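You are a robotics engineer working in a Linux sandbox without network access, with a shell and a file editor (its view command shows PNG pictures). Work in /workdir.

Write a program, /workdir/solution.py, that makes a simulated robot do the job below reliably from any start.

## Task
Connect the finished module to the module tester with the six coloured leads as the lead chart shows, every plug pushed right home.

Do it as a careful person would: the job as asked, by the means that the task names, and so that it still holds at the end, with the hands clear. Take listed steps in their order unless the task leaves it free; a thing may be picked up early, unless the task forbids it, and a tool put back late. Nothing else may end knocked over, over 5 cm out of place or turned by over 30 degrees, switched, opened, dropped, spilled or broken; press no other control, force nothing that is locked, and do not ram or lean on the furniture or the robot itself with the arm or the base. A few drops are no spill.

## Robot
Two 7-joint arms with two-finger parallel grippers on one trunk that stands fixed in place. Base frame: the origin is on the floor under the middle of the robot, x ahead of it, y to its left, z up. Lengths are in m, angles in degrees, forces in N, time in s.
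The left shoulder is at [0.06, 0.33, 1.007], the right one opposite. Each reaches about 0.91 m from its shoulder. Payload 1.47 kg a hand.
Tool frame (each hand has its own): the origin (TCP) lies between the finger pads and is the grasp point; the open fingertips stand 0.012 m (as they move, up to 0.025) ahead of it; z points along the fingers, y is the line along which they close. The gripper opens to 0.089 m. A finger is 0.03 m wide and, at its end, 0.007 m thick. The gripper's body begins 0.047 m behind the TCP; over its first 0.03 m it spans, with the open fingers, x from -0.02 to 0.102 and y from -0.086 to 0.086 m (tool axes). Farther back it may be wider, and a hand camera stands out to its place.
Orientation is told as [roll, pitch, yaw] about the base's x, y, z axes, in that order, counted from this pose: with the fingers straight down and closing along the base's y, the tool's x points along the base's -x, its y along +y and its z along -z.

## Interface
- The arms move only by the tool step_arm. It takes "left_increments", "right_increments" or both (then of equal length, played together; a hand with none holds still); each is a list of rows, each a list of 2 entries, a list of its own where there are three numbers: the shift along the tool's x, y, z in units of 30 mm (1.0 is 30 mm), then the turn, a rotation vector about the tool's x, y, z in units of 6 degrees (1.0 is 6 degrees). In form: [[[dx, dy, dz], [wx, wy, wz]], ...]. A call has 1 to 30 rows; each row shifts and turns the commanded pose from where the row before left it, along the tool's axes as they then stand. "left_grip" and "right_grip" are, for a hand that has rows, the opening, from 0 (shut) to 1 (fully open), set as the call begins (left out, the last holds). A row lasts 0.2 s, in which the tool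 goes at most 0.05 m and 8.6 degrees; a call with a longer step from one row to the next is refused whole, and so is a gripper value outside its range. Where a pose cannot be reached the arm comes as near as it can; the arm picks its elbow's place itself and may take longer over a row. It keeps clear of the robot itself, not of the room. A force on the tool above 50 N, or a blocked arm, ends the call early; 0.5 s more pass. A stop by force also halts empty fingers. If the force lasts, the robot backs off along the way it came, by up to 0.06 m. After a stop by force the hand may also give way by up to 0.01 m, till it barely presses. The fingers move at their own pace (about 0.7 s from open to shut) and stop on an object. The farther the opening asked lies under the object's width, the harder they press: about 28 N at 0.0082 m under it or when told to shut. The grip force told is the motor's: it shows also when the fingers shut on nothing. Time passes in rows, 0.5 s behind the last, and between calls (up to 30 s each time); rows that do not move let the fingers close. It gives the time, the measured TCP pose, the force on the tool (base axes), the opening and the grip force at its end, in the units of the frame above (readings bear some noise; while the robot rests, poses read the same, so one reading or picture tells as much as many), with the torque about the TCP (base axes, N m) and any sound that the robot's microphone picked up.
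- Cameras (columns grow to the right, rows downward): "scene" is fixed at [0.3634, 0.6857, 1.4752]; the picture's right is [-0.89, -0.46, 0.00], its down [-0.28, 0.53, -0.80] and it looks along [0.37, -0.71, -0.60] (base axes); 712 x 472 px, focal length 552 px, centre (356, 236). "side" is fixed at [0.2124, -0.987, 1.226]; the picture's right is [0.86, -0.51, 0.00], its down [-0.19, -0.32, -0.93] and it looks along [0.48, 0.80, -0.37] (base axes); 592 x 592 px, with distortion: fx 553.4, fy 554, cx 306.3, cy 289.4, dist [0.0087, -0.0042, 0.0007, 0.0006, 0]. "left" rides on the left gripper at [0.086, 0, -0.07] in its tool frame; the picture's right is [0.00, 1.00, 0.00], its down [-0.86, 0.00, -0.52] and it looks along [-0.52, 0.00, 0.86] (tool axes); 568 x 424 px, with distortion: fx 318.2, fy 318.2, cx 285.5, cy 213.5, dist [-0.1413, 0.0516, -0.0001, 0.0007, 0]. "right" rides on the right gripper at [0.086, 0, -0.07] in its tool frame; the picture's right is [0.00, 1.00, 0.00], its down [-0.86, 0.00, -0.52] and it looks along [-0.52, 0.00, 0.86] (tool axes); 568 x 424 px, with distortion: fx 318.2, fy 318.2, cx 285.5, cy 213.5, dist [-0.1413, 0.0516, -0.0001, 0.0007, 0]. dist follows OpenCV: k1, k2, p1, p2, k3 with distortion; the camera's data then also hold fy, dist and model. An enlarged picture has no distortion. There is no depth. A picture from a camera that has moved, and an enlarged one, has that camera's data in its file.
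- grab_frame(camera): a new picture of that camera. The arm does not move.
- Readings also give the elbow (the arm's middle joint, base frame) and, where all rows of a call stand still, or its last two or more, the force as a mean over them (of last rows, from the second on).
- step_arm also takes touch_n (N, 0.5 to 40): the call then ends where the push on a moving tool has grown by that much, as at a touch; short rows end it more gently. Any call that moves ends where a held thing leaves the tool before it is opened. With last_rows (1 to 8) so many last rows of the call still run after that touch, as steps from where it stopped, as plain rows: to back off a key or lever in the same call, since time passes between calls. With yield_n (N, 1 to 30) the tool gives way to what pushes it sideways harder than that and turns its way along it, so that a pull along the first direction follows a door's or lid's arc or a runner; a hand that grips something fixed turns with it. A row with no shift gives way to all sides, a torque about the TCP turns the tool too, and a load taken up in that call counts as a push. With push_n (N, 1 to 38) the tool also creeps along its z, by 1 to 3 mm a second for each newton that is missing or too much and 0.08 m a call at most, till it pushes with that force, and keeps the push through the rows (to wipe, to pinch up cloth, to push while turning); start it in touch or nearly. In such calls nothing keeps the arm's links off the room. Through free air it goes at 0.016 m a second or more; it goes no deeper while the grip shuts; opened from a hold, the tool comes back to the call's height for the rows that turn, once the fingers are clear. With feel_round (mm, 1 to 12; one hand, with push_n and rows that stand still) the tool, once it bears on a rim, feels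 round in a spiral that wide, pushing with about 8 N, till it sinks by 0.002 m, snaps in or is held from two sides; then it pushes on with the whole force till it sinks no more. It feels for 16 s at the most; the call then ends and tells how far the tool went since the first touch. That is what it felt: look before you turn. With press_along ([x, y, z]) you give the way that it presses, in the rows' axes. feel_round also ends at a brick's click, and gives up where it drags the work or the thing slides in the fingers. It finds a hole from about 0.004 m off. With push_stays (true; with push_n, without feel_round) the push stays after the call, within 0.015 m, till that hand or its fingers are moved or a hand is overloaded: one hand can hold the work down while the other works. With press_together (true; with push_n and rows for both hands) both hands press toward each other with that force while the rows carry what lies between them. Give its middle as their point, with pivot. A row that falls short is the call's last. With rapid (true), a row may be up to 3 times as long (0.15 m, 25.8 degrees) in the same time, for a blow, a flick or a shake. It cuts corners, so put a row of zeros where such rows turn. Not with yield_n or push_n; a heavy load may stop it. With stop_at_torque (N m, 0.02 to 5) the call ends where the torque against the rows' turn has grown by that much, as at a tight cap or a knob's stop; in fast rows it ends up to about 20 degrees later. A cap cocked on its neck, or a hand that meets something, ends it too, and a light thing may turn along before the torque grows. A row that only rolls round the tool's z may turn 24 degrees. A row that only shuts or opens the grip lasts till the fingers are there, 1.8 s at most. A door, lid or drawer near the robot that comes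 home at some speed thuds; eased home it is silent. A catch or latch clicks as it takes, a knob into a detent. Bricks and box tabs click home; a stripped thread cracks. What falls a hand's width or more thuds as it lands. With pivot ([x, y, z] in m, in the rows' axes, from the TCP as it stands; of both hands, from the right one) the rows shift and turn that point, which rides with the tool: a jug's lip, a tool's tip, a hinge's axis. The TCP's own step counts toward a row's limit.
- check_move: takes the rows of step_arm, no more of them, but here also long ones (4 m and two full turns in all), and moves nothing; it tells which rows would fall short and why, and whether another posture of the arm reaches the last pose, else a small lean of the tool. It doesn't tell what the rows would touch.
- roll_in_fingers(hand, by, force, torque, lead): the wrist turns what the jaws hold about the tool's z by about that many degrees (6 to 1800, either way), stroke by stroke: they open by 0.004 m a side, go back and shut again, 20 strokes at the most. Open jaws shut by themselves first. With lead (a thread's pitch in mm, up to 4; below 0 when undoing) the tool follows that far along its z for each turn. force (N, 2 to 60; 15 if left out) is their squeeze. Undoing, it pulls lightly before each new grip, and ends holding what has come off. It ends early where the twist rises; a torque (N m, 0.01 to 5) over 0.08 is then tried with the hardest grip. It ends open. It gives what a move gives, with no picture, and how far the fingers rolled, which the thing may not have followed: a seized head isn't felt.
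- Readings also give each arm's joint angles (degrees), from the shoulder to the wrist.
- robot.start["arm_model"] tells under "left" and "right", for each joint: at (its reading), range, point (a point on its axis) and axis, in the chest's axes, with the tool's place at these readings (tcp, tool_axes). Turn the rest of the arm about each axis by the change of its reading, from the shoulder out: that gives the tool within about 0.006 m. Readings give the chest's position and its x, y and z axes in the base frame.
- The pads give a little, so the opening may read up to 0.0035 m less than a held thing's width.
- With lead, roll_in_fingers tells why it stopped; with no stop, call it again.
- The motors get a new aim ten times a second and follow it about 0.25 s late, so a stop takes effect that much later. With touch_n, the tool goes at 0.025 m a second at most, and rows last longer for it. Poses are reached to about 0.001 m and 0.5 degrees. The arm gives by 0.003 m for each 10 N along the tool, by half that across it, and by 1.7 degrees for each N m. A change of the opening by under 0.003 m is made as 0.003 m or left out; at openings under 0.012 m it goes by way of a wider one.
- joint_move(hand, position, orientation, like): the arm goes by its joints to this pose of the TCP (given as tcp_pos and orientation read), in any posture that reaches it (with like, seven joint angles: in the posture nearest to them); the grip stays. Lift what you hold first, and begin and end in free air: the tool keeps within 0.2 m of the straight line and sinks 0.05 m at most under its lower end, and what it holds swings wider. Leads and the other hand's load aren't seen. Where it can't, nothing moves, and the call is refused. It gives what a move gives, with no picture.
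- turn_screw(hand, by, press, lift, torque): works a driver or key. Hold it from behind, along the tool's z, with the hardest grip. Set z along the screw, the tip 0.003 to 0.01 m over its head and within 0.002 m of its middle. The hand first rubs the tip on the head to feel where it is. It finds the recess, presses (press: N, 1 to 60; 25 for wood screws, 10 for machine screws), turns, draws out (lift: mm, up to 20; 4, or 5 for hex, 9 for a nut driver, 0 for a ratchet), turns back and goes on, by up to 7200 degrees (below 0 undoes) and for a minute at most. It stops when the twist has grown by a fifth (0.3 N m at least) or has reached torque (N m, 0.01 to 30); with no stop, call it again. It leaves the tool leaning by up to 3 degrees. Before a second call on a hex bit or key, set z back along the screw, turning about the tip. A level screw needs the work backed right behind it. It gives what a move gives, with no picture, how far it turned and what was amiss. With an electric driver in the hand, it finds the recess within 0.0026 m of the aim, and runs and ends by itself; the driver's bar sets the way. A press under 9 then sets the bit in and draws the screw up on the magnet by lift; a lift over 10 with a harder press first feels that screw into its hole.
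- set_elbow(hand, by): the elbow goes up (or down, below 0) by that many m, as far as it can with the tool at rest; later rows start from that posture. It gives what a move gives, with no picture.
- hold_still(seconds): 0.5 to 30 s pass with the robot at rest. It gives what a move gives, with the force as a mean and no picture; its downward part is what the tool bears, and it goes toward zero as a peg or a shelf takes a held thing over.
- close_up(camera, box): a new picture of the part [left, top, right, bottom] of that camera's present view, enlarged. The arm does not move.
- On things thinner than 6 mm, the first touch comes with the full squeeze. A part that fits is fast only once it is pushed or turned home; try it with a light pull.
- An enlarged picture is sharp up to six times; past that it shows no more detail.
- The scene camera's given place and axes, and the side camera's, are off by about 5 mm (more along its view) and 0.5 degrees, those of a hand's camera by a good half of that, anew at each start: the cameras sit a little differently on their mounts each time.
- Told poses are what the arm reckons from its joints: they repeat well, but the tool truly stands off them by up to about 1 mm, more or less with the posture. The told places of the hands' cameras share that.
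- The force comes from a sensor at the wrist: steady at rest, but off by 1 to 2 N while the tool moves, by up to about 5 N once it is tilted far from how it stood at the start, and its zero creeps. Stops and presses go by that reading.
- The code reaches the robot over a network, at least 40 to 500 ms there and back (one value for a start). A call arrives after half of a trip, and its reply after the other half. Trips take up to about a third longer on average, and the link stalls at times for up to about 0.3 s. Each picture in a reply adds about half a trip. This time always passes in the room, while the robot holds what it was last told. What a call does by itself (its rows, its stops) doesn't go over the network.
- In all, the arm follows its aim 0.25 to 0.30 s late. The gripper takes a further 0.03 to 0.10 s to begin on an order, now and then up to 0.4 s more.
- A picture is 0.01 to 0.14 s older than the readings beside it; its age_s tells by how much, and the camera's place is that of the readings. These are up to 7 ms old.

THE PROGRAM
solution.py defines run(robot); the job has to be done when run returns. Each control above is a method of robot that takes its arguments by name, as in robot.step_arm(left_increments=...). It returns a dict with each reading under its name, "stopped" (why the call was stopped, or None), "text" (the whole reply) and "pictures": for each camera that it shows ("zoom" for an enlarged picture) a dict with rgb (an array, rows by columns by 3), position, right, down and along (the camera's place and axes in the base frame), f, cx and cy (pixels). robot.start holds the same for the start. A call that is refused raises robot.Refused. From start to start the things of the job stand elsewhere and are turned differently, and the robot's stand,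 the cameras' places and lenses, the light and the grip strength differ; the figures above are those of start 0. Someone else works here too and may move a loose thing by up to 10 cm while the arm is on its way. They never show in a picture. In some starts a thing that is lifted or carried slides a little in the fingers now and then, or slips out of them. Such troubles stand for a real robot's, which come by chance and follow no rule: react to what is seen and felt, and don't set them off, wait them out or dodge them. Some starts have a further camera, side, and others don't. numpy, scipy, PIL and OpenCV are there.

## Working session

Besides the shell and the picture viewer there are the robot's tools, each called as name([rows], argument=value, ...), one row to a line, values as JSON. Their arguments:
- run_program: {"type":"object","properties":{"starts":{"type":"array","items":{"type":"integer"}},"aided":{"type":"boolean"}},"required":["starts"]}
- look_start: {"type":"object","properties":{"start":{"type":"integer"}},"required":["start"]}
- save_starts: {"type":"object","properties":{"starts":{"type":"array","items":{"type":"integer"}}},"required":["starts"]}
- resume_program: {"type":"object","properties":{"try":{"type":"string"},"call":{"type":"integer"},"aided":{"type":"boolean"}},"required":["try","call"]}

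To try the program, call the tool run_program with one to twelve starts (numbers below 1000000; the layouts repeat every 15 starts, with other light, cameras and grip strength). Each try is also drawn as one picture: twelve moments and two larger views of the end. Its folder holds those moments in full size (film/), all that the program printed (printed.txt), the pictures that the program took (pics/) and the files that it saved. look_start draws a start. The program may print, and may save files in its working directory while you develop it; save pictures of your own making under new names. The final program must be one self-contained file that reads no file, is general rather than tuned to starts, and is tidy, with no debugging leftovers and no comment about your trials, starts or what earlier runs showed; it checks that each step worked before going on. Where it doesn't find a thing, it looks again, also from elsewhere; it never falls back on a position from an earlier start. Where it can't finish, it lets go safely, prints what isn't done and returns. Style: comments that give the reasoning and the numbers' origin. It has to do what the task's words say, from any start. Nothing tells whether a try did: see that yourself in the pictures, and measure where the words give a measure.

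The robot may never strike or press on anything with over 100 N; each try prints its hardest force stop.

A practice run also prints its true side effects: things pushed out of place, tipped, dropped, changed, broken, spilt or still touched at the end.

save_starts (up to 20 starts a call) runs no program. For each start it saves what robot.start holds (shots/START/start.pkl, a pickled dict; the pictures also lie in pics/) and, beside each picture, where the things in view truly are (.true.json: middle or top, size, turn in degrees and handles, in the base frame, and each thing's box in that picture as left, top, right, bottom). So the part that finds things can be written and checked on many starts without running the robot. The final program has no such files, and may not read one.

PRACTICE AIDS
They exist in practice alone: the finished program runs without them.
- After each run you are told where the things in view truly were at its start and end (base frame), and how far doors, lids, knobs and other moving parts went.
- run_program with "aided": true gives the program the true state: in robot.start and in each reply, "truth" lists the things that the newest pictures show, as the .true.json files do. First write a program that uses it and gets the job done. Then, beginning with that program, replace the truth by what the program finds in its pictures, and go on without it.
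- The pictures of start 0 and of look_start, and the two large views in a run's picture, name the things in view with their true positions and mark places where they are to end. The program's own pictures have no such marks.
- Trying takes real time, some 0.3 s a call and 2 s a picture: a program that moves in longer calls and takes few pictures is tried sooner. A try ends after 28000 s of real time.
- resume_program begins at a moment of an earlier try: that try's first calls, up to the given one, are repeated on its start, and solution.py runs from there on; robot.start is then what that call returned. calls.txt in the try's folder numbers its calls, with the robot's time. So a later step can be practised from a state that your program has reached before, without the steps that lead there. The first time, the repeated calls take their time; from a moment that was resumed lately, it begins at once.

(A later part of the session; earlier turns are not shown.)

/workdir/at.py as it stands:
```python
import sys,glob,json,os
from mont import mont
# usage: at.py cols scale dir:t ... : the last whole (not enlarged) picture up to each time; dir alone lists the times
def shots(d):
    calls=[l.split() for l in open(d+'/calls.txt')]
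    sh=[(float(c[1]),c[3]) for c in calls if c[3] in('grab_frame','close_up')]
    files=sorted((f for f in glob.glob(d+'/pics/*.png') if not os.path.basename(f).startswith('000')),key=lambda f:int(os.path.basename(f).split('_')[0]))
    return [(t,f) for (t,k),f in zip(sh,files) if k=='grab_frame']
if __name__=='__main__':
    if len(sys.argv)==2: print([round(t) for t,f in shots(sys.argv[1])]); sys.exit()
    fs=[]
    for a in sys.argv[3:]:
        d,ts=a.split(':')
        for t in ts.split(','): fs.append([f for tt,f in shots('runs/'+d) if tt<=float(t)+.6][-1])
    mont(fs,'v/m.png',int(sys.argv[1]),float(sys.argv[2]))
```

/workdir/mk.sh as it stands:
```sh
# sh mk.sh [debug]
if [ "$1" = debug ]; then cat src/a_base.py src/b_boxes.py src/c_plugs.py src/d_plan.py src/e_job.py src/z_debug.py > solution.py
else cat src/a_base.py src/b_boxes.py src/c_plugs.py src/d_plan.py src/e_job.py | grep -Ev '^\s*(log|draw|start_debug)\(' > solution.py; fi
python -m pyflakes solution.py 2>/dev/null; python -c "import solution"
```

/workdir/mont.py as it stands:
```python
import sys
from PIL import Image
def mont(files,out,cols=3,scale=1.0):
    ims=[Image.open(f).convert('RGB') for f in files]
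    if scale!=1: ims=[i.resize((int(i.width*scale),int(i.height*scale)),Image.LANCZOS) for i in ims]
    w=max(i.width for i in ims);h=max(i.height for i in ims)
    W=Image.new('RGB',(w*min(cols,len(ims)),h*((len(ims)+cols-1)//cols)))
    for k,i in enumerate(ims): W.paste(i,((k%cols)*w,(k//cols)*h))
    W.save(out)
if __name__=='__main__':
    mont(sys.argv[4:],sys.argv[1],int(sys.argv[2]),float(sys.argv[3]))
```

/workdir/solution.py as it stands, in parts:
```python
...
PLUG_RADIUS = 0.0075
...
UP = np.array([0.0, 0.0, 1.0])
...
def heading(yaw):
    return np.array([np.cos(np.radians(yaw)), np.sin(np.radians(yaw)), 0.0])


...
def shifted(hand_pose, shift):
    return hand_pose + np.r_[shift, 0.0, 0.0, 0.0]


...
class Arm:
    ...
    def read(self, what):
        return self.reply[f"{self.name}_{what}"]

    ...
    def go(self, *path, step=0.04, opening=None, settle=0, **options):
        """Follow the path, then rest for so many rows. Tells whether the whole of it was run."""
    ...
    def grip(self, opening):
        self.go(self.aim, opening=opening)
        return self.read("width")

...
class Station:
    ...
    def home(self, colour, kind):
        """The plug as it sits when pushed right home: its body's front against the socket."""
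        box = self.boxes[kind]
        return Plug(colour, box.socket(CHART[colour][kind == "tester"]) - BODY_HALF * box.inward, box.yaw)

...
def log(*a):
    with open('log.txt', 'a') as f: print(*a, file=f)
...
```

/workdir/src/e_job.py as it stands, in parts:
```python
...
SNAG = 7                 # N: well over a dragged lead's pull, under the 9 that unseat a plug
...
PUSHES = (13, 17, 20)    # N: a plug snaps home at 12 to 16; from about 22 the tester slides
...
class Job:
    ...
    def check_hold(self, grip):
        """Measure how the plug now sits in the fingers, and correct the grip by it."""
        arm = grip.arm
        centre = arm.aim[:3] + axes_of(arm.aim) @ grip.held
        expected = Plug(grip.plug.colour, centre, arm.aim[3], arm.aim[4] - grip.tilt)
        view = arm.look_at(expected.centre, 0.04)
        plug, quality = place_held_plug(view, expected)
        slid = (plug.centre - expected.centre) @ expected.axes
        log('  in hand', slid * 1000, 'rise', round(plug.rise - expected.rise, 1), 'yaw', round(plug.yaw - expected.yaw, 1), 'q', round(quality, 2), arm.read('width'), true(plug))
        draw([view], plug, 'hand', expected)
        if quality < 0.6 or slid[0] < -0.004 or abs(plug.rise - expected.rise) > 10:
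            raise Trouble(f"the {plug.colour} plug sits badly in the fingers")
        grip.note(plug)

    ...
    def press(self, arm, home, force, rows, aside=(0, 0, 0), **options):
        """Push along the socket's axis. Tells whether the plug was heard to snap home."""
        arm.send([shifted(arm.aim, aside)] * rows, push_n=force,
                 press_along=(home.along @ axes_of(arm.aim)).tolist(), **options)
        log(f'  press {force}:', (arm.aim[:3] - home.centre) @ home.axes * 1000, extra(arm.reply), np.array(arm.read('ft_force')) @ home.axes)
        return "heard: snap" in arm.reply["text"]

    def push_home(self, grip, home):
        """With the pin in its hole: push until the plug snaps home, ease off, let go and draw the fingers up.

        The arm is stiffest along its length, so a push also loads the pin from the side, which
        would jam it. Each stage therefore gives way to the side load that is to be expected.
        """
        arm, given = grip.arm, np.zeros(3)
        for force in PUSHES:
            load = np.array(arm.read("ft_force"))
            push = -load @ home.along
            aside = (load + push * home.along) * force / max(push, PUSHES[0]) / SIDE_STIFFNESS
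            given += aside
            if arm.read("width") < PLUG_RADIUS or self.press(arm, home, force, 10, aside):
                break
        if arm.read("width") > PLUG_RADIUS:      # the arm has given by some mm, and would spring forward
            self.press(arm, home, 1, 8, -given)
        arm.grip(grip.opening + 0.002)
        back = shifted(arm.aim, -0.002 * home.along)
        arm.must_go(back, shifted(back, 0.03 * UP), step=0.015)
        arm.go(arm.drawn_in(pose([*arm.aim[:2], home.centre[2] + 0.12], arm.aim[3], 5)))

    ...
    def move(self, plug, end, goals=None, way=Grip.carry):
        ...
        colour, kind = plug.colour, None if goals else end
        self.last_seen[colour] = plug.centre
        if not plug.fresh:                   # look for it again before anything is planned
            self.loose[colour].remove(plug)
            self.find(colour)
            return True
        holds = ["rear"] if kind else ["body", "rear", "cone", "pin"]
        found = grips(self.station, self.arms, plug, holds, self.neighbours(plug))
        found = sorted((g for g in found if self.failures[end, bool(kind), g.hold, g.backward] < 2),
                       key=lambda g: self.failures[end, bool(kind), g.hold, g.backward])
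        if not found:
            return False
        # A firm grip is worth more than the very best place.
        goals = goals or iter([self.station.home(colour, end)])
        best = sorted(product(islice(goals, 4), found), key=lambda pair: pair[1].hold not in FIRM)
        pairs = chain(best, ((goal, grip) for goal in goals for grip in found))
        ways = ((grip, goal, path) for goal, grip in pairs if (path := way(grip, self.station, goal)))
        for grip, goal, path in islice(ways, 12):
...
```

View /workdir/v/m1.png

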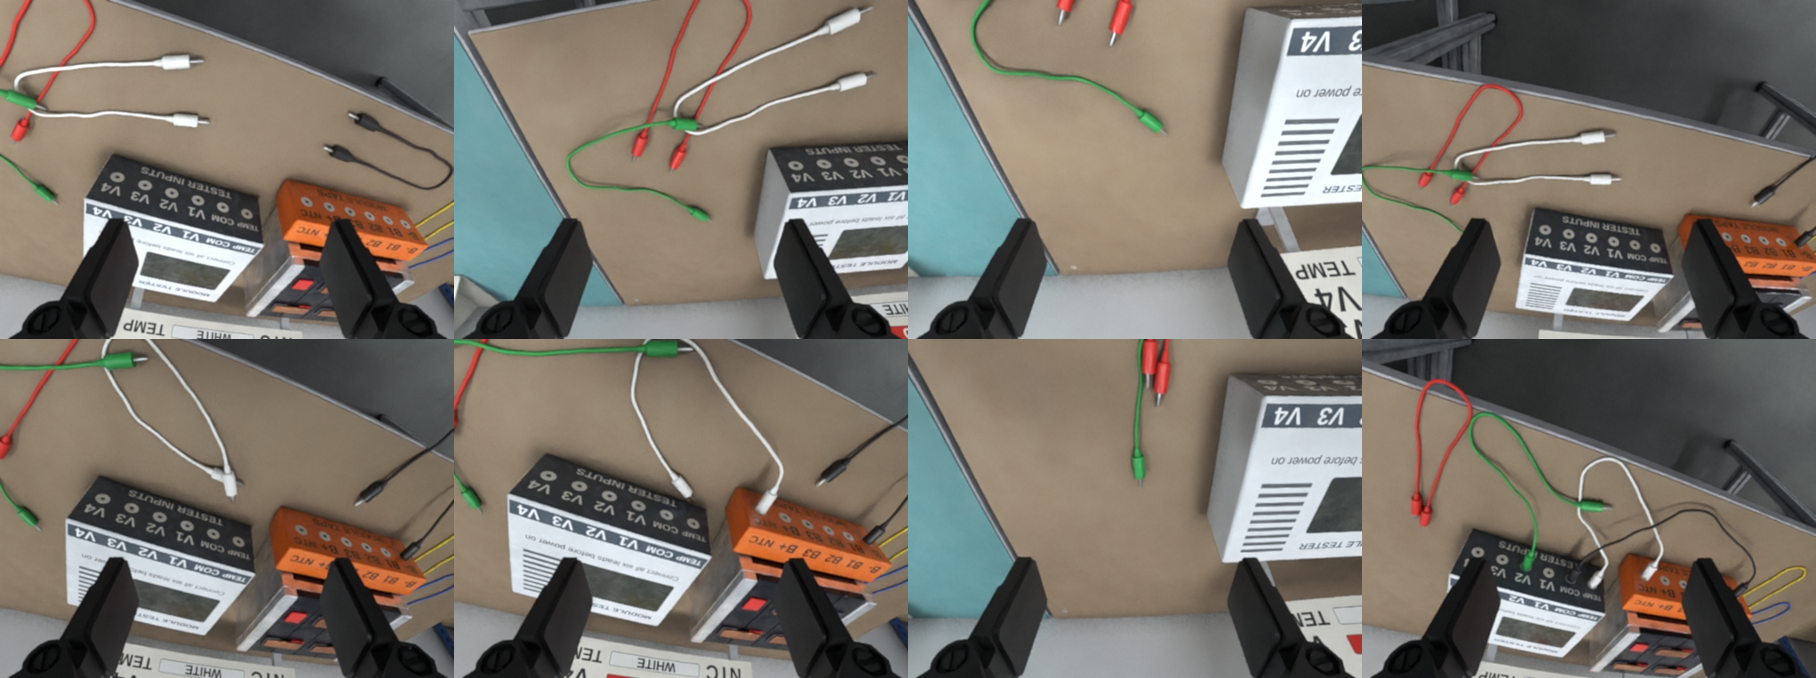

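View /workdir/v/m.png

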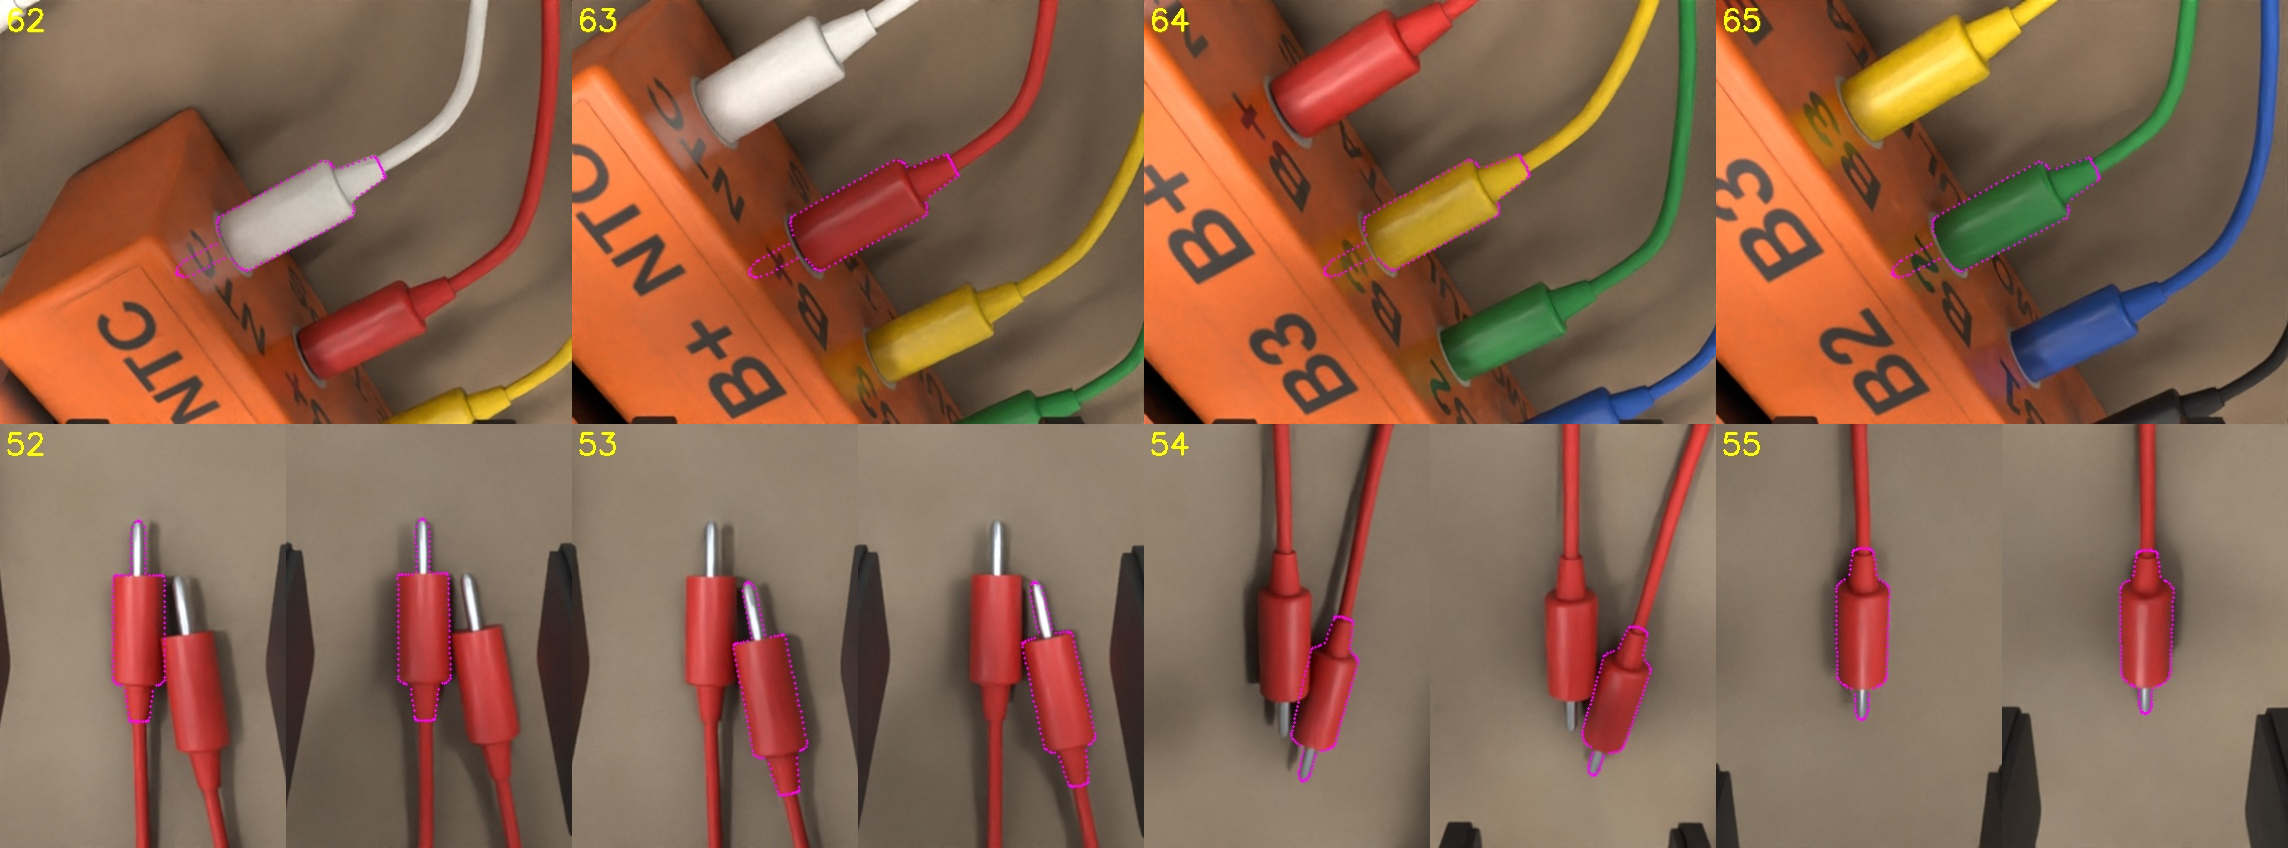

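```bash
cd /workdir && python - <<'E'
def sub(f,a,b):
    s=open(f).read(); assert s.count(a)==1,(f,a,s.count(a)); open(f,'w').write(s.replace(a,b))
J='src/e_job.py'
sub(J,'''        if arm.read("width") > PLUG_RADIUS:      # the arm has given by some mm, and would spring forward
            self.press(arm, home, 1, 8, -given)
''','''        if arm.read("width") > PLUG_RADIUS:
            self.press(arm, home, PUSHES[0], 5)      # a late snap leaves the last bit to do
            self.press(arm, home, 1, 8, -given)      # the arm has given by some mm, and would spring forward
''')
sub(J,'''        arm = grip.arm
        if arm.go(shifted(down, -0.012 * grip.down), touch_n=SNAG / 2):
            arm.go(shifted(down, 0.001 * grip.down), step=0.002, touch_n=2)
''','''        arm = grip.arm
        if not arm.go(shifted(down, -0.012 * grip.down), touch_n=SNAG / 2):
            log('  NOTE lay: bears', round((arm.aim - down)[2] * 1000, 1))
            # It bears on another plug, which it would hide: go a body's length back.
            down = shifted(down, -0.035 * heading(down[3] + 180 * grip.backward))
            arm.go(shifted(arm.aim, 0.01 * UP), shifted(down, 0.03 * UP), shifted(down, -0.012 * grip.down),
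                   touch_n=SNAG / 2)
        if not arm.reply["stopped"]:
            arm.go(shifted(down, 0.001 * grip.down), step=0.002, touch_n=2)
''')
sub(J,'''        found = sorted((g for g in found if self.failures[end, bool(kind), g.hold, g.backward] < 2),
''','''        if kind:                             # an arm pushes best on its own side
            found.sort(key=lambda g: abs(g.arm.shoulder[1] - self.station.home(colour, kind).centre[1]))
        found = sorted((g for g in found if self.failures[end, bool(kind), g.hold, g.backward] < 2),
''')
E
sh mk.sh; awk 'length>120' solution.py; rm -rf old/src022; cp -r src old/src022; sh mk.sh debug
```

```text
(no output)
```

run_program(starts=[20])

```text
start 20: the program ran to its end; ended at 2126 s after 976 calls; force stops 0; side effects: none; picture: runs/022_start20/film.png
truly, at the start (base frame, m): black test lead middle [0.663, 0.184, 0.743]; black test plug middle [0.644, 0.055, 0.747], turned 159.0 degrees; black test plug middle [0.593, 0.078, 0.747], turned 158.0 degrees; blue test lead middle [0.676, 0.436, 0.743]; blue test plug middle [0.786, 0.507, 0.747], turned -69.0 degrees; blue test plug middle [0.8, 0.456, 0.747], turned -71.0 degrees; green test lead middle [0.592, -0.332, 0.746]; green test plug middle [0.71, -0.283, 0.748], turned -85.0 degrees; green test plug middle [0.722, -0.356, 0.748], turned -98.0 degrees; yellow test lead middle [0.642, 0.384, 0.744]; yellow test plug middle [0.771, 0.381, 0.747], turned -97.0 degrees; yellow test plug middle [0.758, 0.333, 0.747], turned -102.0 degrees; red test lead middle [0.677, -0.4, 0.743]; red test plug middle [0.805, -0.391, 0.747], turned -98.0 degrees; red test plug middle [0.797, -0.447, 0.747], turned -98.0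 degrees; white test lead middle [0.599, -0.295, 0.745]
truly, at the end (base frame, m): black test lead middle [0.595, 0.099, 0.765]; black test plug middle [0.705, 0.242, 0.785], turned 91.0 degrees; black test plug middle [0.671, -0.052, 0.785], turned -90.0 degrees; blue test lead middle [0.596, 0.062, 0.764]; blue test plug middle [0.708, 0.204, 0.785], turned -85.0 degrees; blue test plug middle [0.671, -0.09, 0.785], turned -90.0 degrees; green test lead middle [0.597, 0.022, 0.763]; green test plug middle [0.712, 0.166, 0.785], turned -85.0 degrees; green test plug middle [0.672, -0.127, 0.785], turned -90.0 degrees; yellow test lead middle [0.599, -0.013, 0.765]; yellow test plug middle [0.715, 0.128, 0.785], turned -85.0 degrees; yellow test plug middle [0.672, -0.166, 0.785], turned -90.0 degrees; red test lead middle [0.6, -0.052, 0.768]; red test plug middle [0.718, 0.09, 0.785], turned -85.0 degrees; red test plug middle [0.672, -0.204, 0.785], turned -90.0 degrees; white test lead middle [0.672, 0.015, 0.765]
.
  580 s  The right hand takes the white plug for the module by its body, to lay it at [ 0.613 -0.015].
  636 s  The left hand takes the white plug for the module by its rear, to plug it in.
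  700 s  Looking again: no plug of the white lead can be taken.
  709 s  Looking again: no plug of the white lead can be taken.
  722 s  Lifting the white lead clear of the others.
  724 s  Lifting the white lead clear of the others.
  724 s  The left hand takes the white plug for the module by its rear, to lay it at [0.837 0.358].
  838 s  The left hand takes the white plug for the tester by its body, to lay it at [0.613 0.02 ].
  904 s  The left hand takes the white plug for the tester by its rear, to plug it in.
  969 s  The left hand takes the white plug for the module by its body, to lay it at [0.623 0.034].
 1029 s  The left hand takes the white plug for the module by its rear, to plug it in.
 1096 s  The left hand takes the black plug for the tester by its body, to lay it at [0.641 0.104].
 1147 s  The right hand takes the black plug for the tester by its rear, to plug it in.
 1213 s  The right hand takes the green plug for the tester by its body, to lay it at [ 0.615 -0.211].
 1272 s  The right hand takes the green plug for the tester by its rear, to plug it in.
 1334 s  The left hand takes the green plug for the module by its rear, to plug it in.
 1403 s  The left hand takes the yellow plug for the tester by its body, to lay it at [0.68 0.09].
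 1462 s  The left hand takes the yellow plug for the module by its rear, to plug it in.
 1538 s  The right hand takes the yellow plug for the tester by its rear, to plug it in.
 1608 s  The left hand takes the blue plug for the tester by its body, to lay it at [0.67  0.083].
 1675 s  The left hand takes the blue plug for the module by its rear, to plug it in.
 1747 s  The right hand takes the blue plug for the tester by its rear, to plug it in.
 1754 s  Looking again: the blue plug needs another grip.
 1761 s  The left hand takes the blue plug for the tester by its rear, to plug it in.
 1833 s  The right hand takes the red plug for the module by its body, to lay it at [0.633 0.027].
 1902 s  The right hand takes the red plug for the tester by its rear, to plug it in.
 1964 s  The left hand takes the red plug for the module by its body, to lay it at [0.67  0.083].
 2014 s  The left hand takes the red plug for the module by its rear, to plug it in.
 2126 s  All twelve plugs were seen right home; the widest gap is 0.1 mm.
```

```bash
cd /workdir; cat > br.sh <<'E'
grep -v '^  seen\|^  \[d\|  press 1[037]\|  press 1:\|  hover 2 q 0.[89]\|  took: short -\?[01]\.\|  laid -\?[0-3]\.' runs/$1/log.txt | sed 's/array//; s/  */ /g' | cut -c1-130 | tr '\n' '|' | sed 's/|@/\n@/g; s/in hand/hand/g'
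echo; python at.py runs/$1
E
sh br.sh 022_start20
```

```text
 crossing black {'blue': 0, 'green': 0, 'yellow': 0, 'red': 0}| crossing white {'blue': 0, 'green': 766, 'yellow': 0, 'red': 305}
@83s green [ 0.012 -0.376] -8 -> (([ 0.097, -0.338]), 0) right body back -10 0| NOTE heard thud 162.9
@0s order ['white', 'black', 'green', 'yellow', 'blue', 'red']
@207s black [-0.062 0.039] -111 -> (([-0.058, 0.182]), 17) left body back -10 0| hover 2 q 0.78 moved [ 1.248 -0.721 0.493] 0 rise 1.0 z 8.1 
@258s black [-0.049 0.082] -42 -> module left rear fwd 4 0| hand [-0.353 0.009 -0.288] rise 0.6 yaw -0.1 q 0.92 0.0148 | socket [[0.954 0.392 0. ]]| felt: short [ 3.983 -0.164 -0.972]| seat black gap -0.35 q 0.82 fill 0.91 
@324s black [-0.134 0.071] -99 -> (([-0.055, 0.119]), -14) left body back -10 0
@374s white [-0.095 -0.192] 111 -> (([-0.094, -0.077]), 17) right body back -10 0
@426s white [-0.093 -0.06 ] 64 -> module left rear fwd 10 0| hand [ 0.229 0.572 -0.142] rise 1.5 yaw -0.2 q 0.81 0.0148 | socket [[0.8 0.439 0. ]]| NOTE carry [ 0.679 0.048 0.803 4.471 8.2 -0.198] [-1.7, 1.0, 0.5] stopped in row 5 (left hand): the force on the tool changed by | TROUBLE the white plug did not get there| NOTE box module [-0.184 -0.154 0. ] 0.0| NOTE box tester [0.082 0.133 0. ] 0.0
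@504s white [-0.097 -0.085] 95 -> module left rear fwd 10 -7| hand [ 0.127 -0.337 0.216] rise 2.2 yaw 0.0 q 0.71 0.0148 | socket [[0.614 0.499 0. ]]| NOTE carry [ 0.678 0.049 0.803 4.686 7.9 -0.099] [-1.2, 0.3, 1.0] stopped in row 4 (left hand): the force on the tool changed by | laid 5.5 True| TROUBLE the white plug did not get there| NOTE box module [-0.434 -0.088 0. ] 0.0| NOTE box tester [0.019 0.227 0. ] 0.0
@580s white [-0.093 -0.096] 101 -> (([-0.095, -0.035]), 19) right body back -10 0
@636s white [-0.09 -0.031] 16 -> module left rear fwd 10 0| took: short 3.1 0.0148| hand [-0.357 0.149 0.05 ] rise 0.5 yaw -0.2 q 0.78 0.0148 | socket [[0.722 0.21 0. ]]| felt: short [ 4.932 0.189 -0.091]| seat white gap -0.67 q 0.62 fill 0.96 | TROUBLE no plug of the white lead can be taken| TROUBLE no plug of the white lead can be taken
@724s white [0.01 0.032] 5 -> (([0.129, 0.338]), 0) left rear fwd 16 -7| hover 2 q 0.69 moved [0.151 0.096 1.849] -1 rise 6.5 z 47.1 | NOTE heard pop 742.9| NOTE box module [-0.026 -0.502 0. ] 0.0| NOTE box tester [0.403 0.077 0. ] 0.0
@838s white [-0.006 0.301] 120 -> (([-0.095, 0. ]), -24) left body back -10 7| hover 2 q 0.76 moved [ 3.354 0.61 13.16 ] -1 rise -30.6 z 20.6 | laid 4.5 True
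@904s white [-0.132 0.054] 71 -> tester left rear fwd 4 0| hand [-0.549 0.798 -0.168] rise 2.2 yaw 0.1 q 0.79 0.0148 | socket [[0.358 0.064 0. ]]| felt: short [ 5.955 0.128 -2.085]| seat white gap 0.76 q 0.6 fill 1.0 
@969s white [-0.021 0.246] 79 -> (([-0.085, 0.014]), 7) left body back -10 29
@1029s white [-0.147 0.085] 98 -> module left rear fwd 10 0| hover 2 q 0.78 moved [0.649 1.345 0.706] -1 rise -1.5 z 8.0 | hand [ 1.094 1.407 -0.363] rise 1.6 yaw 0.1 q 0.7 0.0148 | socket [[0.689 0.329 0. ]]| felt: short [ 3.235 -0.177 -0.589]| seat white gap -0.71 q 0.59 fill 0.98 
@1096s black [-0.053 0.12 ] -46 -> (([-0.067, 0.084]), -19) left body back -10 0| hover 2 q 0.65 moved [-2.98 -0.761 -0.046] -1 rise 2.7 z 7.5 | took: short 2.0 0.0148
@1147s black [-0.06 0.086] -41 -> tester right rear fwd 4 7| hand [ 0.107 0.584 -0.734] rise 0.1 yaw -0.1 q 0.89 0.0148 | socket [[-0.275 0.601 0. ]]| felt: short [ 5.012 -0.031 -0.7 ]| seat black gap -0.68 q 0.7 fill 1.0 
@1213s green [ 0.086 -0.312] -35 -> (([-0.093, -0.231]), -24) right body back -10 -7
@1272s green [-0.095 -0.232] -21 -> tester right rear fwd 4 0| hand [ 0.404 -0.019 -0.814] rise 0.6 yaw -0.2 q 0.92 0.0148 | socket [[-0.529 0.332 0. ]]| felt: short [ 4.805 -0.348 -0.542]| seat green gap -0.52 q 0.71 fill 1.0 
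@1334s green [-0.163 -0.008] 55 -> module left rear fwd 4 0| hand [ 1.019 0.664 -0.575] rise 0.4 yaw -0.2 q 0.93 0.0148 | socket [[1.266 0.235 0. ]]| felt: short [ 4.041 0.031 -0.55 ]| seat green gap -0.28 q 0.87 fill 1.0 
@1403s yellow [0.047 0.314] -13 -> (([-0.029, 0.07 ]), -24) left body back -20 0
@1462s yellow [0.014 0.353] 38 -> module left rear fwd 4 0| hand [ 0.579 -0.099 -0.685] rise -0.4 yaw 0.2 q 0.91 0.0148 | socket [[0.745 0.328 0. ]]| felt: short [ 4.574 -0.189 -0.459]| seat yellow gap -0.14 q 0.85 fill 1.0 
@1538s yellow [-0.05 0.065] 16 -> tester right rear fwd 4 0| hand [ 0.612 0.002 -0.398] rise -0.1 yaw 0.0 q 0.9 0.0148 | socket [[-0.359 0.46 0. ]]| felt: short [ 5.225 -0.281 -0.461]| seat yellow gap -0.61 q 0.81 fill 1.0 
@1608s blue [0.09 0.435] 19 -> (([-0.039, 0.063]), -24) left body back -10 0
@1675s blue [-0.058 0.386] 60 -> module left rear fwd 4 0| hand [ 0.352 0.422 -0.577] rise 0.8 yaw 0.1 q 0.93 0.0148 | socket [[0.602 0.271 0. ]]| felt: short [ 4.752 -0.329 -1.265]| seat blue gap 0.18 q 0.88 fill 1.0 
@1747s blue [-0.039 0.065] -9 -> tester right rear fwd 10 0| TROUBLE the blue plug needs another grip
@1761s blue [-0.039 0.066] -10 -> tester left rear fwd 10 0| hand [ 0.049 0.86 -0.212] rise -0.1 yaw -0.2 q 0.93 0.0148 | socket [[0.24 0.304 0. ]]| felt: short [ 5.526 0.208 -1.322]| seat blue gap 1.09 q 0.75 fill 1.0 
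@1833s red [ 0.095 -0.411] -8 -> (([-0.075, 0.007]), 24) right body back -20 0
@1902s red [-0.053 -0.309] -53 -> tester right rear fwd 4 0| hand [ 0.183 0.597 -0.925] rise 0.9 yaw -0.1 q 0.92 0.0148 | socket [[-0.714 0.378 0. ]]| felt: short [ 5.654 -0.209 -0.868]| seat red gap -0.16 q 0.73 fill 1.0 
@1964s red [-0.077 -0.007] 29 -> (([-0.039, 0.063]), 24) left body back -20 16
@2014s red [-0.037 0.061] 38 -> module left rear fwd 4 -7| hand [ 0.623 0.175 -0.23 ] rise -0.6 yaw 0.1 q 0.88 0.0148 | socket [[0.537 0.283 0. ]]| felt: short [ 3.069 -0.754 -1.016]| seat red gap -0.04 q 0.72 fill 1.0 
@0s inspect| NOTE box module [-0.046 -0.04 0. ] 0.0| seat white gap -0.46 q 0.66 fill 1.0 | seat red gap -0.46 q 0.77 fill 1.0 | seat yellow gap -0.01 q 0.87 fill 1.0 | seat green gap 0.04 q 0.86 fill 1.0 | seat blue gap -0.34 q 0.87 fill 1.0 | seat black gap 0.15 q 0.88 fill 0.88 | NOTE box tester [0.441 0.27 0. ] 0.0| seat red gap -0.25 q 0.71 fill 1.0 | seat yellow gap -0.43 q 0.73 fill 1.0 | seat green gap -0.33 q 0.71 fill 1.0 | seat blue gap -0.56 q 0.71 fill 1.0 | seat black gap -0.4 q 0.7 fill 1.0 | seat white gap -1.12 q 0.67 fill 1.0 |
[11, 14, 16, 18, 21, 23, 25, 32, 34, 36, 39, 42, 44, 46, 54, 58, 61, 66, 77, 80, 83, 170, 173, 176, 181, 193, 196, 207, 258, 322, 324, 371, 374, 420, 484, 492, 496, 565, 574, 578, 580, 624, 626, 630, 697, 700, 704, 706, 709, 722, 724, 816, 825, 834, 838, 900, 904, 966, 969, 1029, 1094, 1096, 1142, 1209, 1213, 1272, 1334, 1399, 1403, 1462, 1533, 1604, 1608, 1675, 1742, 1829, 1833, 1902, 1961, 1964, 2014, 2089, 2108]
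```

View /workdir/runs/022_start20/film.png

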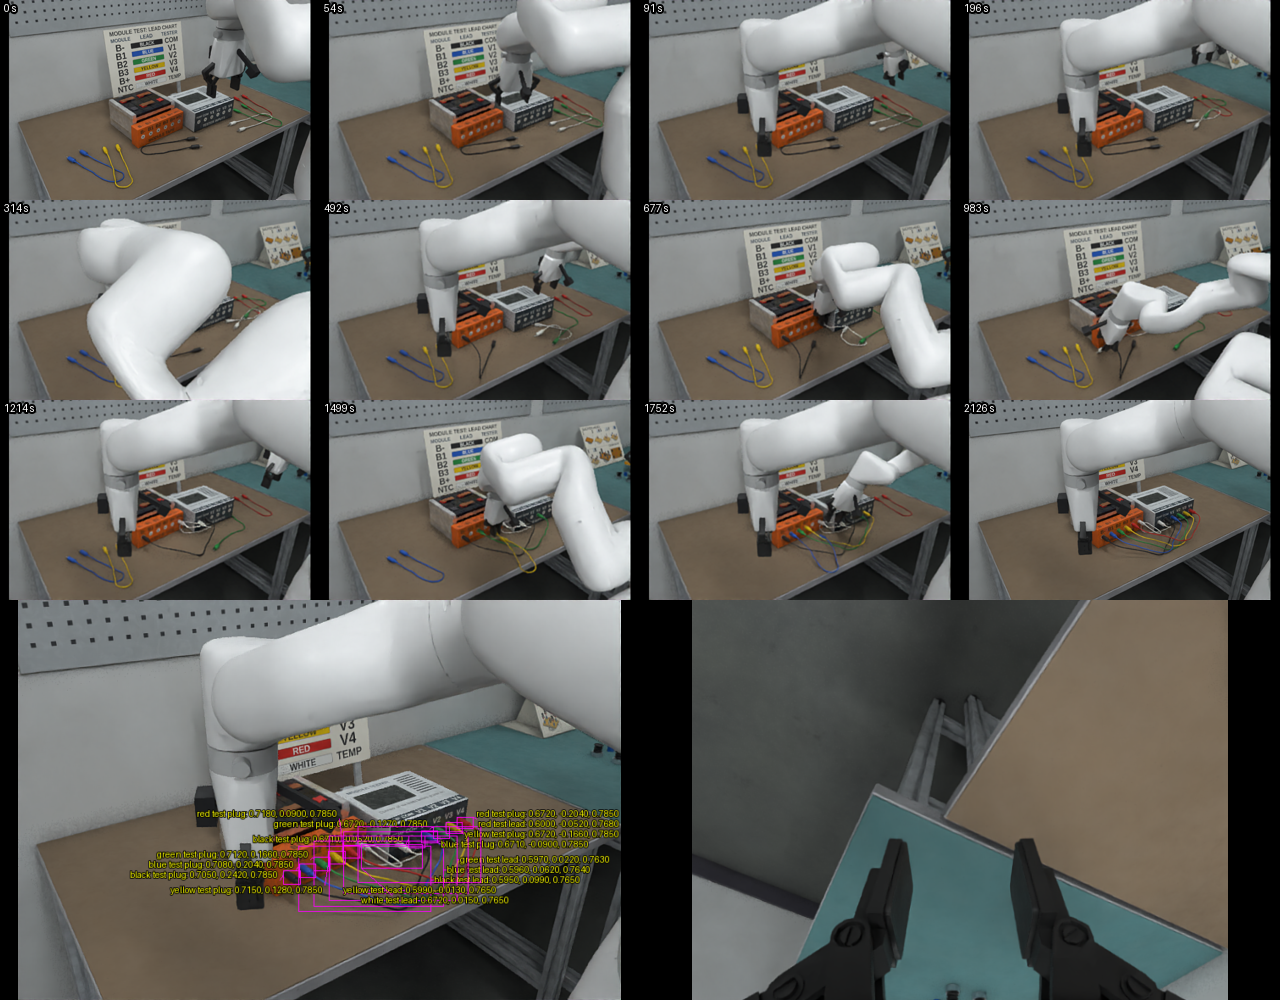

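```bash
cd /workdir && for d in 013_start17 013_start19 015_start13 015_start4 015_start6 007_start0 007_start1 007_start10 007_start12 022_start20 021_start32; do echo $d $(ls -l --time-style=full-iso runs/$d/pics | awk '{print $7}' | sort | sed -n '2p;$p' | cut -c1-8) $(ls -l --time-style=full-iso runs/$d | awk '{print $7}' | sort | sed -n '2p;$p'| cut -c1-8) $(tail -1 runs/$d/calls.txt | cut -c1-20); done; head -c 1500 runs/022_start20/calls.txt; uptime; ps aux --sort=-%cpu | head -5; ls -l --time-style=full-iso runs/022_start20/*.jpg | awk '{print $7,$9}' | cut -c1-8,19- | awk 'NR%6==1'
```

```text
013_start17 00:00:00 00:00:00 00:00:00 03:18:18 1058 2116.7 s joint_
013_start19 00:00:00 00:00:00 00:00:00 03:29:18 1336 2549.3 s joint_
015_start13 00:00:00 00:00:00 00:00:00 05:26:11 1789 3902.3 s joint_
015_start4 00:00:00 00:00:00 00:00:00 04:54:00 986 1975.3 s joint_m
015_start6 00:00:00 00:00:00 00:00:00 07:35:20 4172 8375.9 s joint_
007_start0 00:00:00 00:00:00 00:00:00 00:17:00 40 62.1 s close_up
007_start1 00:00:00 00:00:00 00:00:00 00:16:19 38 51.3 s joint_move
007_start10 00:00:00 00:00:00 00:00:00 00:17:01 38 69.4 s joint_move
007_start12 00:00:00 00:00:00 00:00:00 00:17:30 40 64.9 s close_up
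022_start20 00:00:00 00:00:00 00:00:00 13:41:00 976 2125.5 s joint_m
021_start32 00:00:00 00:00:00 00:00:00 12:22:20 786 1645.5 s joint_m
1 2.2 s joint_move
2 8.3 s joint_move
3 11.3 s step_arm
4 11.3 s grab_frame
5 13.7 s step_arm
6 13.7 s grab_frame
7 15.8 s step_arm
8 15.9 s grab_frame
9 18.0 s step_arm
10 18.0 s grab_frame
11 20.9 s step_arm
12 21.0 s grab_frame
13 22.9 s step_arm
14 23.0 s grab_frame
15 24.9 s step_arm
16 24.9 s grab_frame
17 27.6 s step_arm
18 29.0 s joint_move
19 32.0 s step_arm
20 32.1 s grab_frame
21 34.2 s step_arm
22 34.3 s grab_frame
23 36.4 s step_arm
24 36.4 s grab_frame
25 38.5 s step_arm
26 38.6 s grab_frame
27 41.5 s step_arm
28 41.5 s grab_frame
29 43.8 s step_arm
30 43.8 s grab_frame
31 45.7 s step_arm
32 45.8 s grab_frame
33 48.5 s step_arm
34 49.8 s joint_move
35 54.2 s step_arm
36 54.2 s grab_frame
37 57.5 s step_arm
38 57.5 s grab_frame
39 60.5 s step_arm
40 60.6 s grab_frame
41 65.4 s step_arm
42 65.5 s grab_frame
43 70.3 s step_arm
44 71.9 s joint_move
45 76.9 s step_arm
46 77.0 s grab_frame
47 80.1 s step_arm
48 80.2 s grab_frame
49 83.1 s step_arm
50 83.2 s grab_frame
51 83.5 s check_move
52 83.6 s check_move
53 90.6 s step_arm
54 92.8 s step_arm
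55 92.9 s close_up
56 94.9 s step_arm
57 94.9 s close_up
58 95.5 s check_move
59 96.3 s step_arm
60 99.4 s step_arm
61 101.2 s step_arm
62 102.0 s step_arm
63 103.1 s step_arm
64 145.7 s step_arm
65 150.0 s step_arm
66 152.8 s step_arm
67 154.9 s step_arm
68 155.9 s step_arm
69 156.9 s step_arm
70 162.9 s step_arm
71 165.6 s joint_move
72 169.9 s step_arm
73 170.0 s grab_frame
74 173.2 s step_arm
75 173.3 s grab_frame
76 176. 13:41:47 up 14:19,  0 users,  load average: 0.00, 0.00, 0.00
USER       PID %CPU %MEM    VSZ   RSS TTY      STAT START   TIME COMMAND
root      1577  0.4  0.0      0     0 ?        I    00:04   4:03 [kdamond.0]
root         1  0.4  0.3  66668 13708 ?        S<Ll Dec24   3:38 /process_api --firecracker-init --addr 0.0.0.0:2024 --max-ws-buffer-size 32768 --block-local-connections --log-vsock-port 5002 --control-vsock-port 5001 --listen-vsock-port 2024 --tcp-readiness-only --auth-required
root      4392  0.0  0.0      0     0 ?        I    08:37   0:02 [kworker/1:2-events]
12:26:56 runs/022_start20/d001_hover_green.jpg
12:32:55 runs/022_start20/d007_hover_black.jpg
12:39:55 runs/022_start20/d013_hand_white.jpg
12:45:45 runs/022_start20/d019_seat_white.jpg
12:54:28 runs/022_start20/d025_seat_white.jpg
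12:58:56 runs/022_start20/d031_hover_black.jpg
13:04:05 runs/022_start20/d037_hover_green.jpg
13:07:12 runs/022_start20/d043_socket_green.jpg
13:13:34 runs/022_start20/d049_seat_yellow.jpg
13:19:33 runs/022_start20/d055_hover_blue.jpg
13:24:30 runs/022_start20/d061_hand_blue.jpg
13:29:39 runs/022_start20/d067_socket_red.jpg
13:36:42 runs/022_start20/d073_seat_red.jpg
13:37:31 runs/022_start20/d079_seat_black.jpg
13:38:22 runs/022_start20/d085_seat_white.jpg
```

```bash
cd /workdir && awk '$2>1395 && $2<1610' runs/022_start20/calls.txt | cut -c1-110; python at.py 4 0.8 022_start20:193,420,484,580,697,722,834,1094; cp v/m.png v/m1.png; ls runs/022_start20/d0[01]*socket*
```

```text
633 1398.7 s step_arm
634 1398.8 s grab_frame
635 1402.7 s step_arm
636 1402.8 s grab_frame
637 1403.4 s check_move
638 1403.4 s check_move
639 1410.5 s step_arm
640 1412.9 s step_arm
641 1413.0 s close_up
642 1414.8 s step_arm
643 1414.9 s close_up
644 1415.6 s check_move
645 1417.0 s step_arm
646 1420.0 s step_arm
647 1421.7 s step_arm
648 1422.5 s step_arm
649 1423.5 s step_arm
650 1445.3 s step_arm
651 1448.2 s step_arm
652 1450.3 s step_arm
653 1451.3 s step_arm
654 1452.5 s step_arm
655 1457.3 s step_arm
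656 1458.3 s joint_move
657 1462.4 s step_arm
658 1462.5 s grab_frame
659 1463.0 s check_move
660 1463.0 s check_move
661 1466.5 s step_arm
662 1466.5 s close_up
663 1468.4 s step_arm
664 1468.5 s close_up
665 1469.0 s check_move
666 1469.8 s step_arm
667 1472.9 s step_arm
668 1474.6 s step_arm
669 1475.4 s step_arm
670 1476.4 s step_arm
671 1494.6 s step_arm
672 1494.7 s close_up
673 1499.3 s step_arm
674 1499.4 s close_up
675 1501.5 s step_arm
676 1504.8 s step_arm
677 1505.8 s step_arm
678 1506.8 s step_arm
679 1507.8 s step_arm
680 1510.4 s step_arm
681 1513.1 s step_arm
682 1514.7 s step_arm
683 1517.0 s step_arm
684 1518.0 s step_arm
685 1519.4 s step_arm
686 1520.8 s step_arm
687 1523.6 s step_arm
688 1523.7 s close_up
689 1527.1 s step_arm
690 1527.9 s joint_move
691 1532.5 s step_arm
692 1532.6 s grab_frame
693 1536.8 s step_arm
694 1537.7 s joint_move
695 1537.8 s check_move
696 1537.9 s check_move
697 1542.9 s step_arm
698 1543.0 s close_up
699 1544.5 s step_arm
700 1544.7 s close_up
701 1545.3 s check_move
702 1546.3 s step_arm
703 1549.3 s step_arm
704 1550.9 s step_arm
705 1551.8 s step_arm
706 1552.8 s step_arm
707 1568.7 s step_arm
708 1568.8 s close_up
709 1572.8 s step_arm
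710 1572.9 s close_up
711 1575.0 s step_arm
712 1577.9 s step_arm
713 1578.9 s step_arm
714 1579.8 s step_arm
715 1580.8 s step_arm
716 1583.4 s step_arm
717 1586.0 s step_arm
718 1587.7 s step_arm
719 1589.9 s step_arm
720 1590.9 s step_arm
721 1592.3 s step_arm
722 1593.3 s step_arm
723 1596.2 s step_arm
724 1596.2 s close_up
725 1599.4 s step_arm
726 1600.5 s joint_move
727 1604.1 s step_arm
728 1604.2 s grab_frame
729 1608.2 s step_arm
730 1608.2 s grab_frame
731 1608.8 s check_move
732 1608.8 s check_move
runs/022_start20/d005_socket_black.jpg
runs/022_start20/d005_socket_black.pkl
runs/022_start20/d011_socket_white.jpg
runs/022_start20/d011_socket_white.pkl
runs/022_start20/d014_socket_white.jpg
runs/022_start20/d014_socket_white.pkl
runs/022_start20/d018_socket_white.jpg
runs/022_start20/d018_socket_white.pkl
```

View /workdir/v/m1.png

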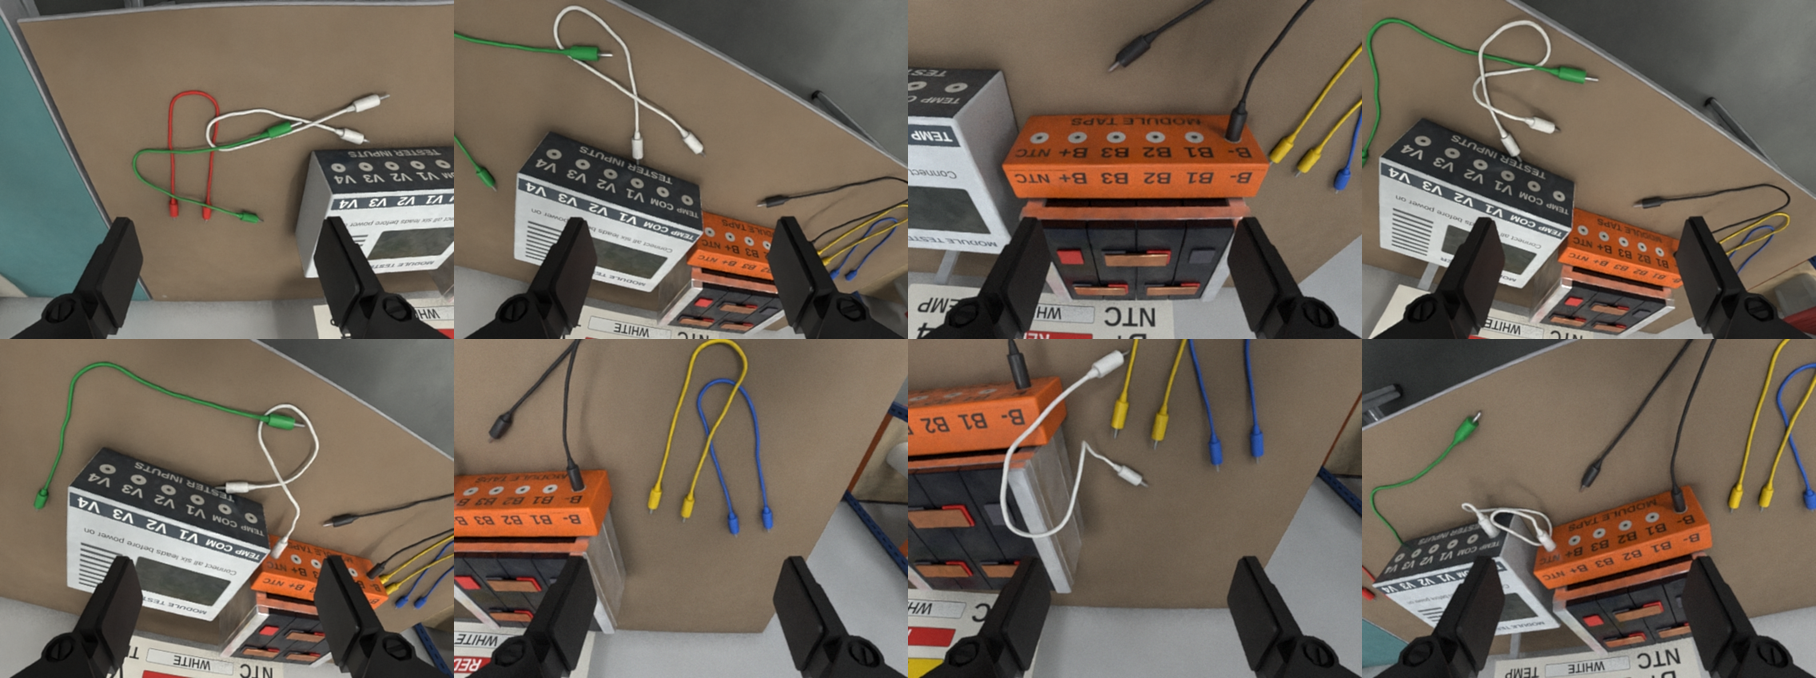

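```bash
cd /workdir && for d in 009_start1 009_start2 009_start4 013_start17 013_start19 015_start13 015_start4 015_start6 016_start6 017_start13 021_start32 022_start20; do echo $d $(ls -l --time-style=full-iso runs/$d/*.jpg | awk '{print $7}' | sort | sed -n '1p;20p;40p;60p;$p' | cut -c1-8) n=$(ls runs/$d/*.jpg | wc -l) $(tail -1 runs/$d/calls.txt | cut -c1-14); done; for d in 007_start0 007_start1 007_start10 007_start12 007_start13 007_start14 007_start3 007_start4 007_start6 007_start7; do echo $d $(ls -l --time-style=full-iso runs/$d/cal.pkl | awk '{print $7}'|cut -c1-8); done; python mont.py v/m.png 4 1.0 runs/022_start20/d01[0134]_*.jpg runs/022_start20/d01[78]_*.jpg runs/022_start20/d08[05]*.jpg
```

```text
009_start1 00:44:18 00:48:51 00:57:20 01:05:27 01:06:15 n=64 428 887.3 s jo
009_start2 00:44:27 00:52:58 00:58:35 01:06:52 01:16:17 n=83 630 1234.5 s j
009_start4 00:44:22 00:49:53 00:57:05 01:05:20 01:18:19 n=91 614 1234.0 s j
013_start17 02:15:48 02:28:32 02:39:53 02:59:36 03:16:05 n=122 1058 2116.7 s
013_start19 02:15:52 02:27:35 02:40:29 03:01:14 03:27:43 n=122 1336 2549.3 s
015_start13 04:01:09 04:09:29 04:20:06 04:33:29 05:23:49 n=95 1789 3902.3 s
015_start4 04:00:56 04:09:53 04:23:50 04:33:36 04:51:33 n=98 986 1975.3 s j
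015_start6 04:01:06 04:09:53 04:22:02 04:34:01 07:25:39 n=259 4172 8375.9 s
016_start6 07:56:09 08:08:15 08:24:12 08:42:27 08:47:51 n=77 809 1693.9 s j
017_start13 08:52:58 09:04:19 09:19:21 09:29:39 09:30:23 n=71 714 1616.3 s j
021_start32 11:38:09 11:51:52 12:05:01 12:18:35 12:20:26 n=73 786 1645.5 s j
022_start20 12:26:56 12:46:59 13:05:38 13:23:07 13:38:22 n=85 976 2125.5 s j
007_start0 00:16:44
007_start1 00:16:06
007_start10 00:16:51
007_start12 00:17:17
007_start13 00:16:17
007_start14 00:16:51
007_start3 00:16:17
007_start4 00:17:12
007_start6 00:16:47
007_start7 00:16:24
```

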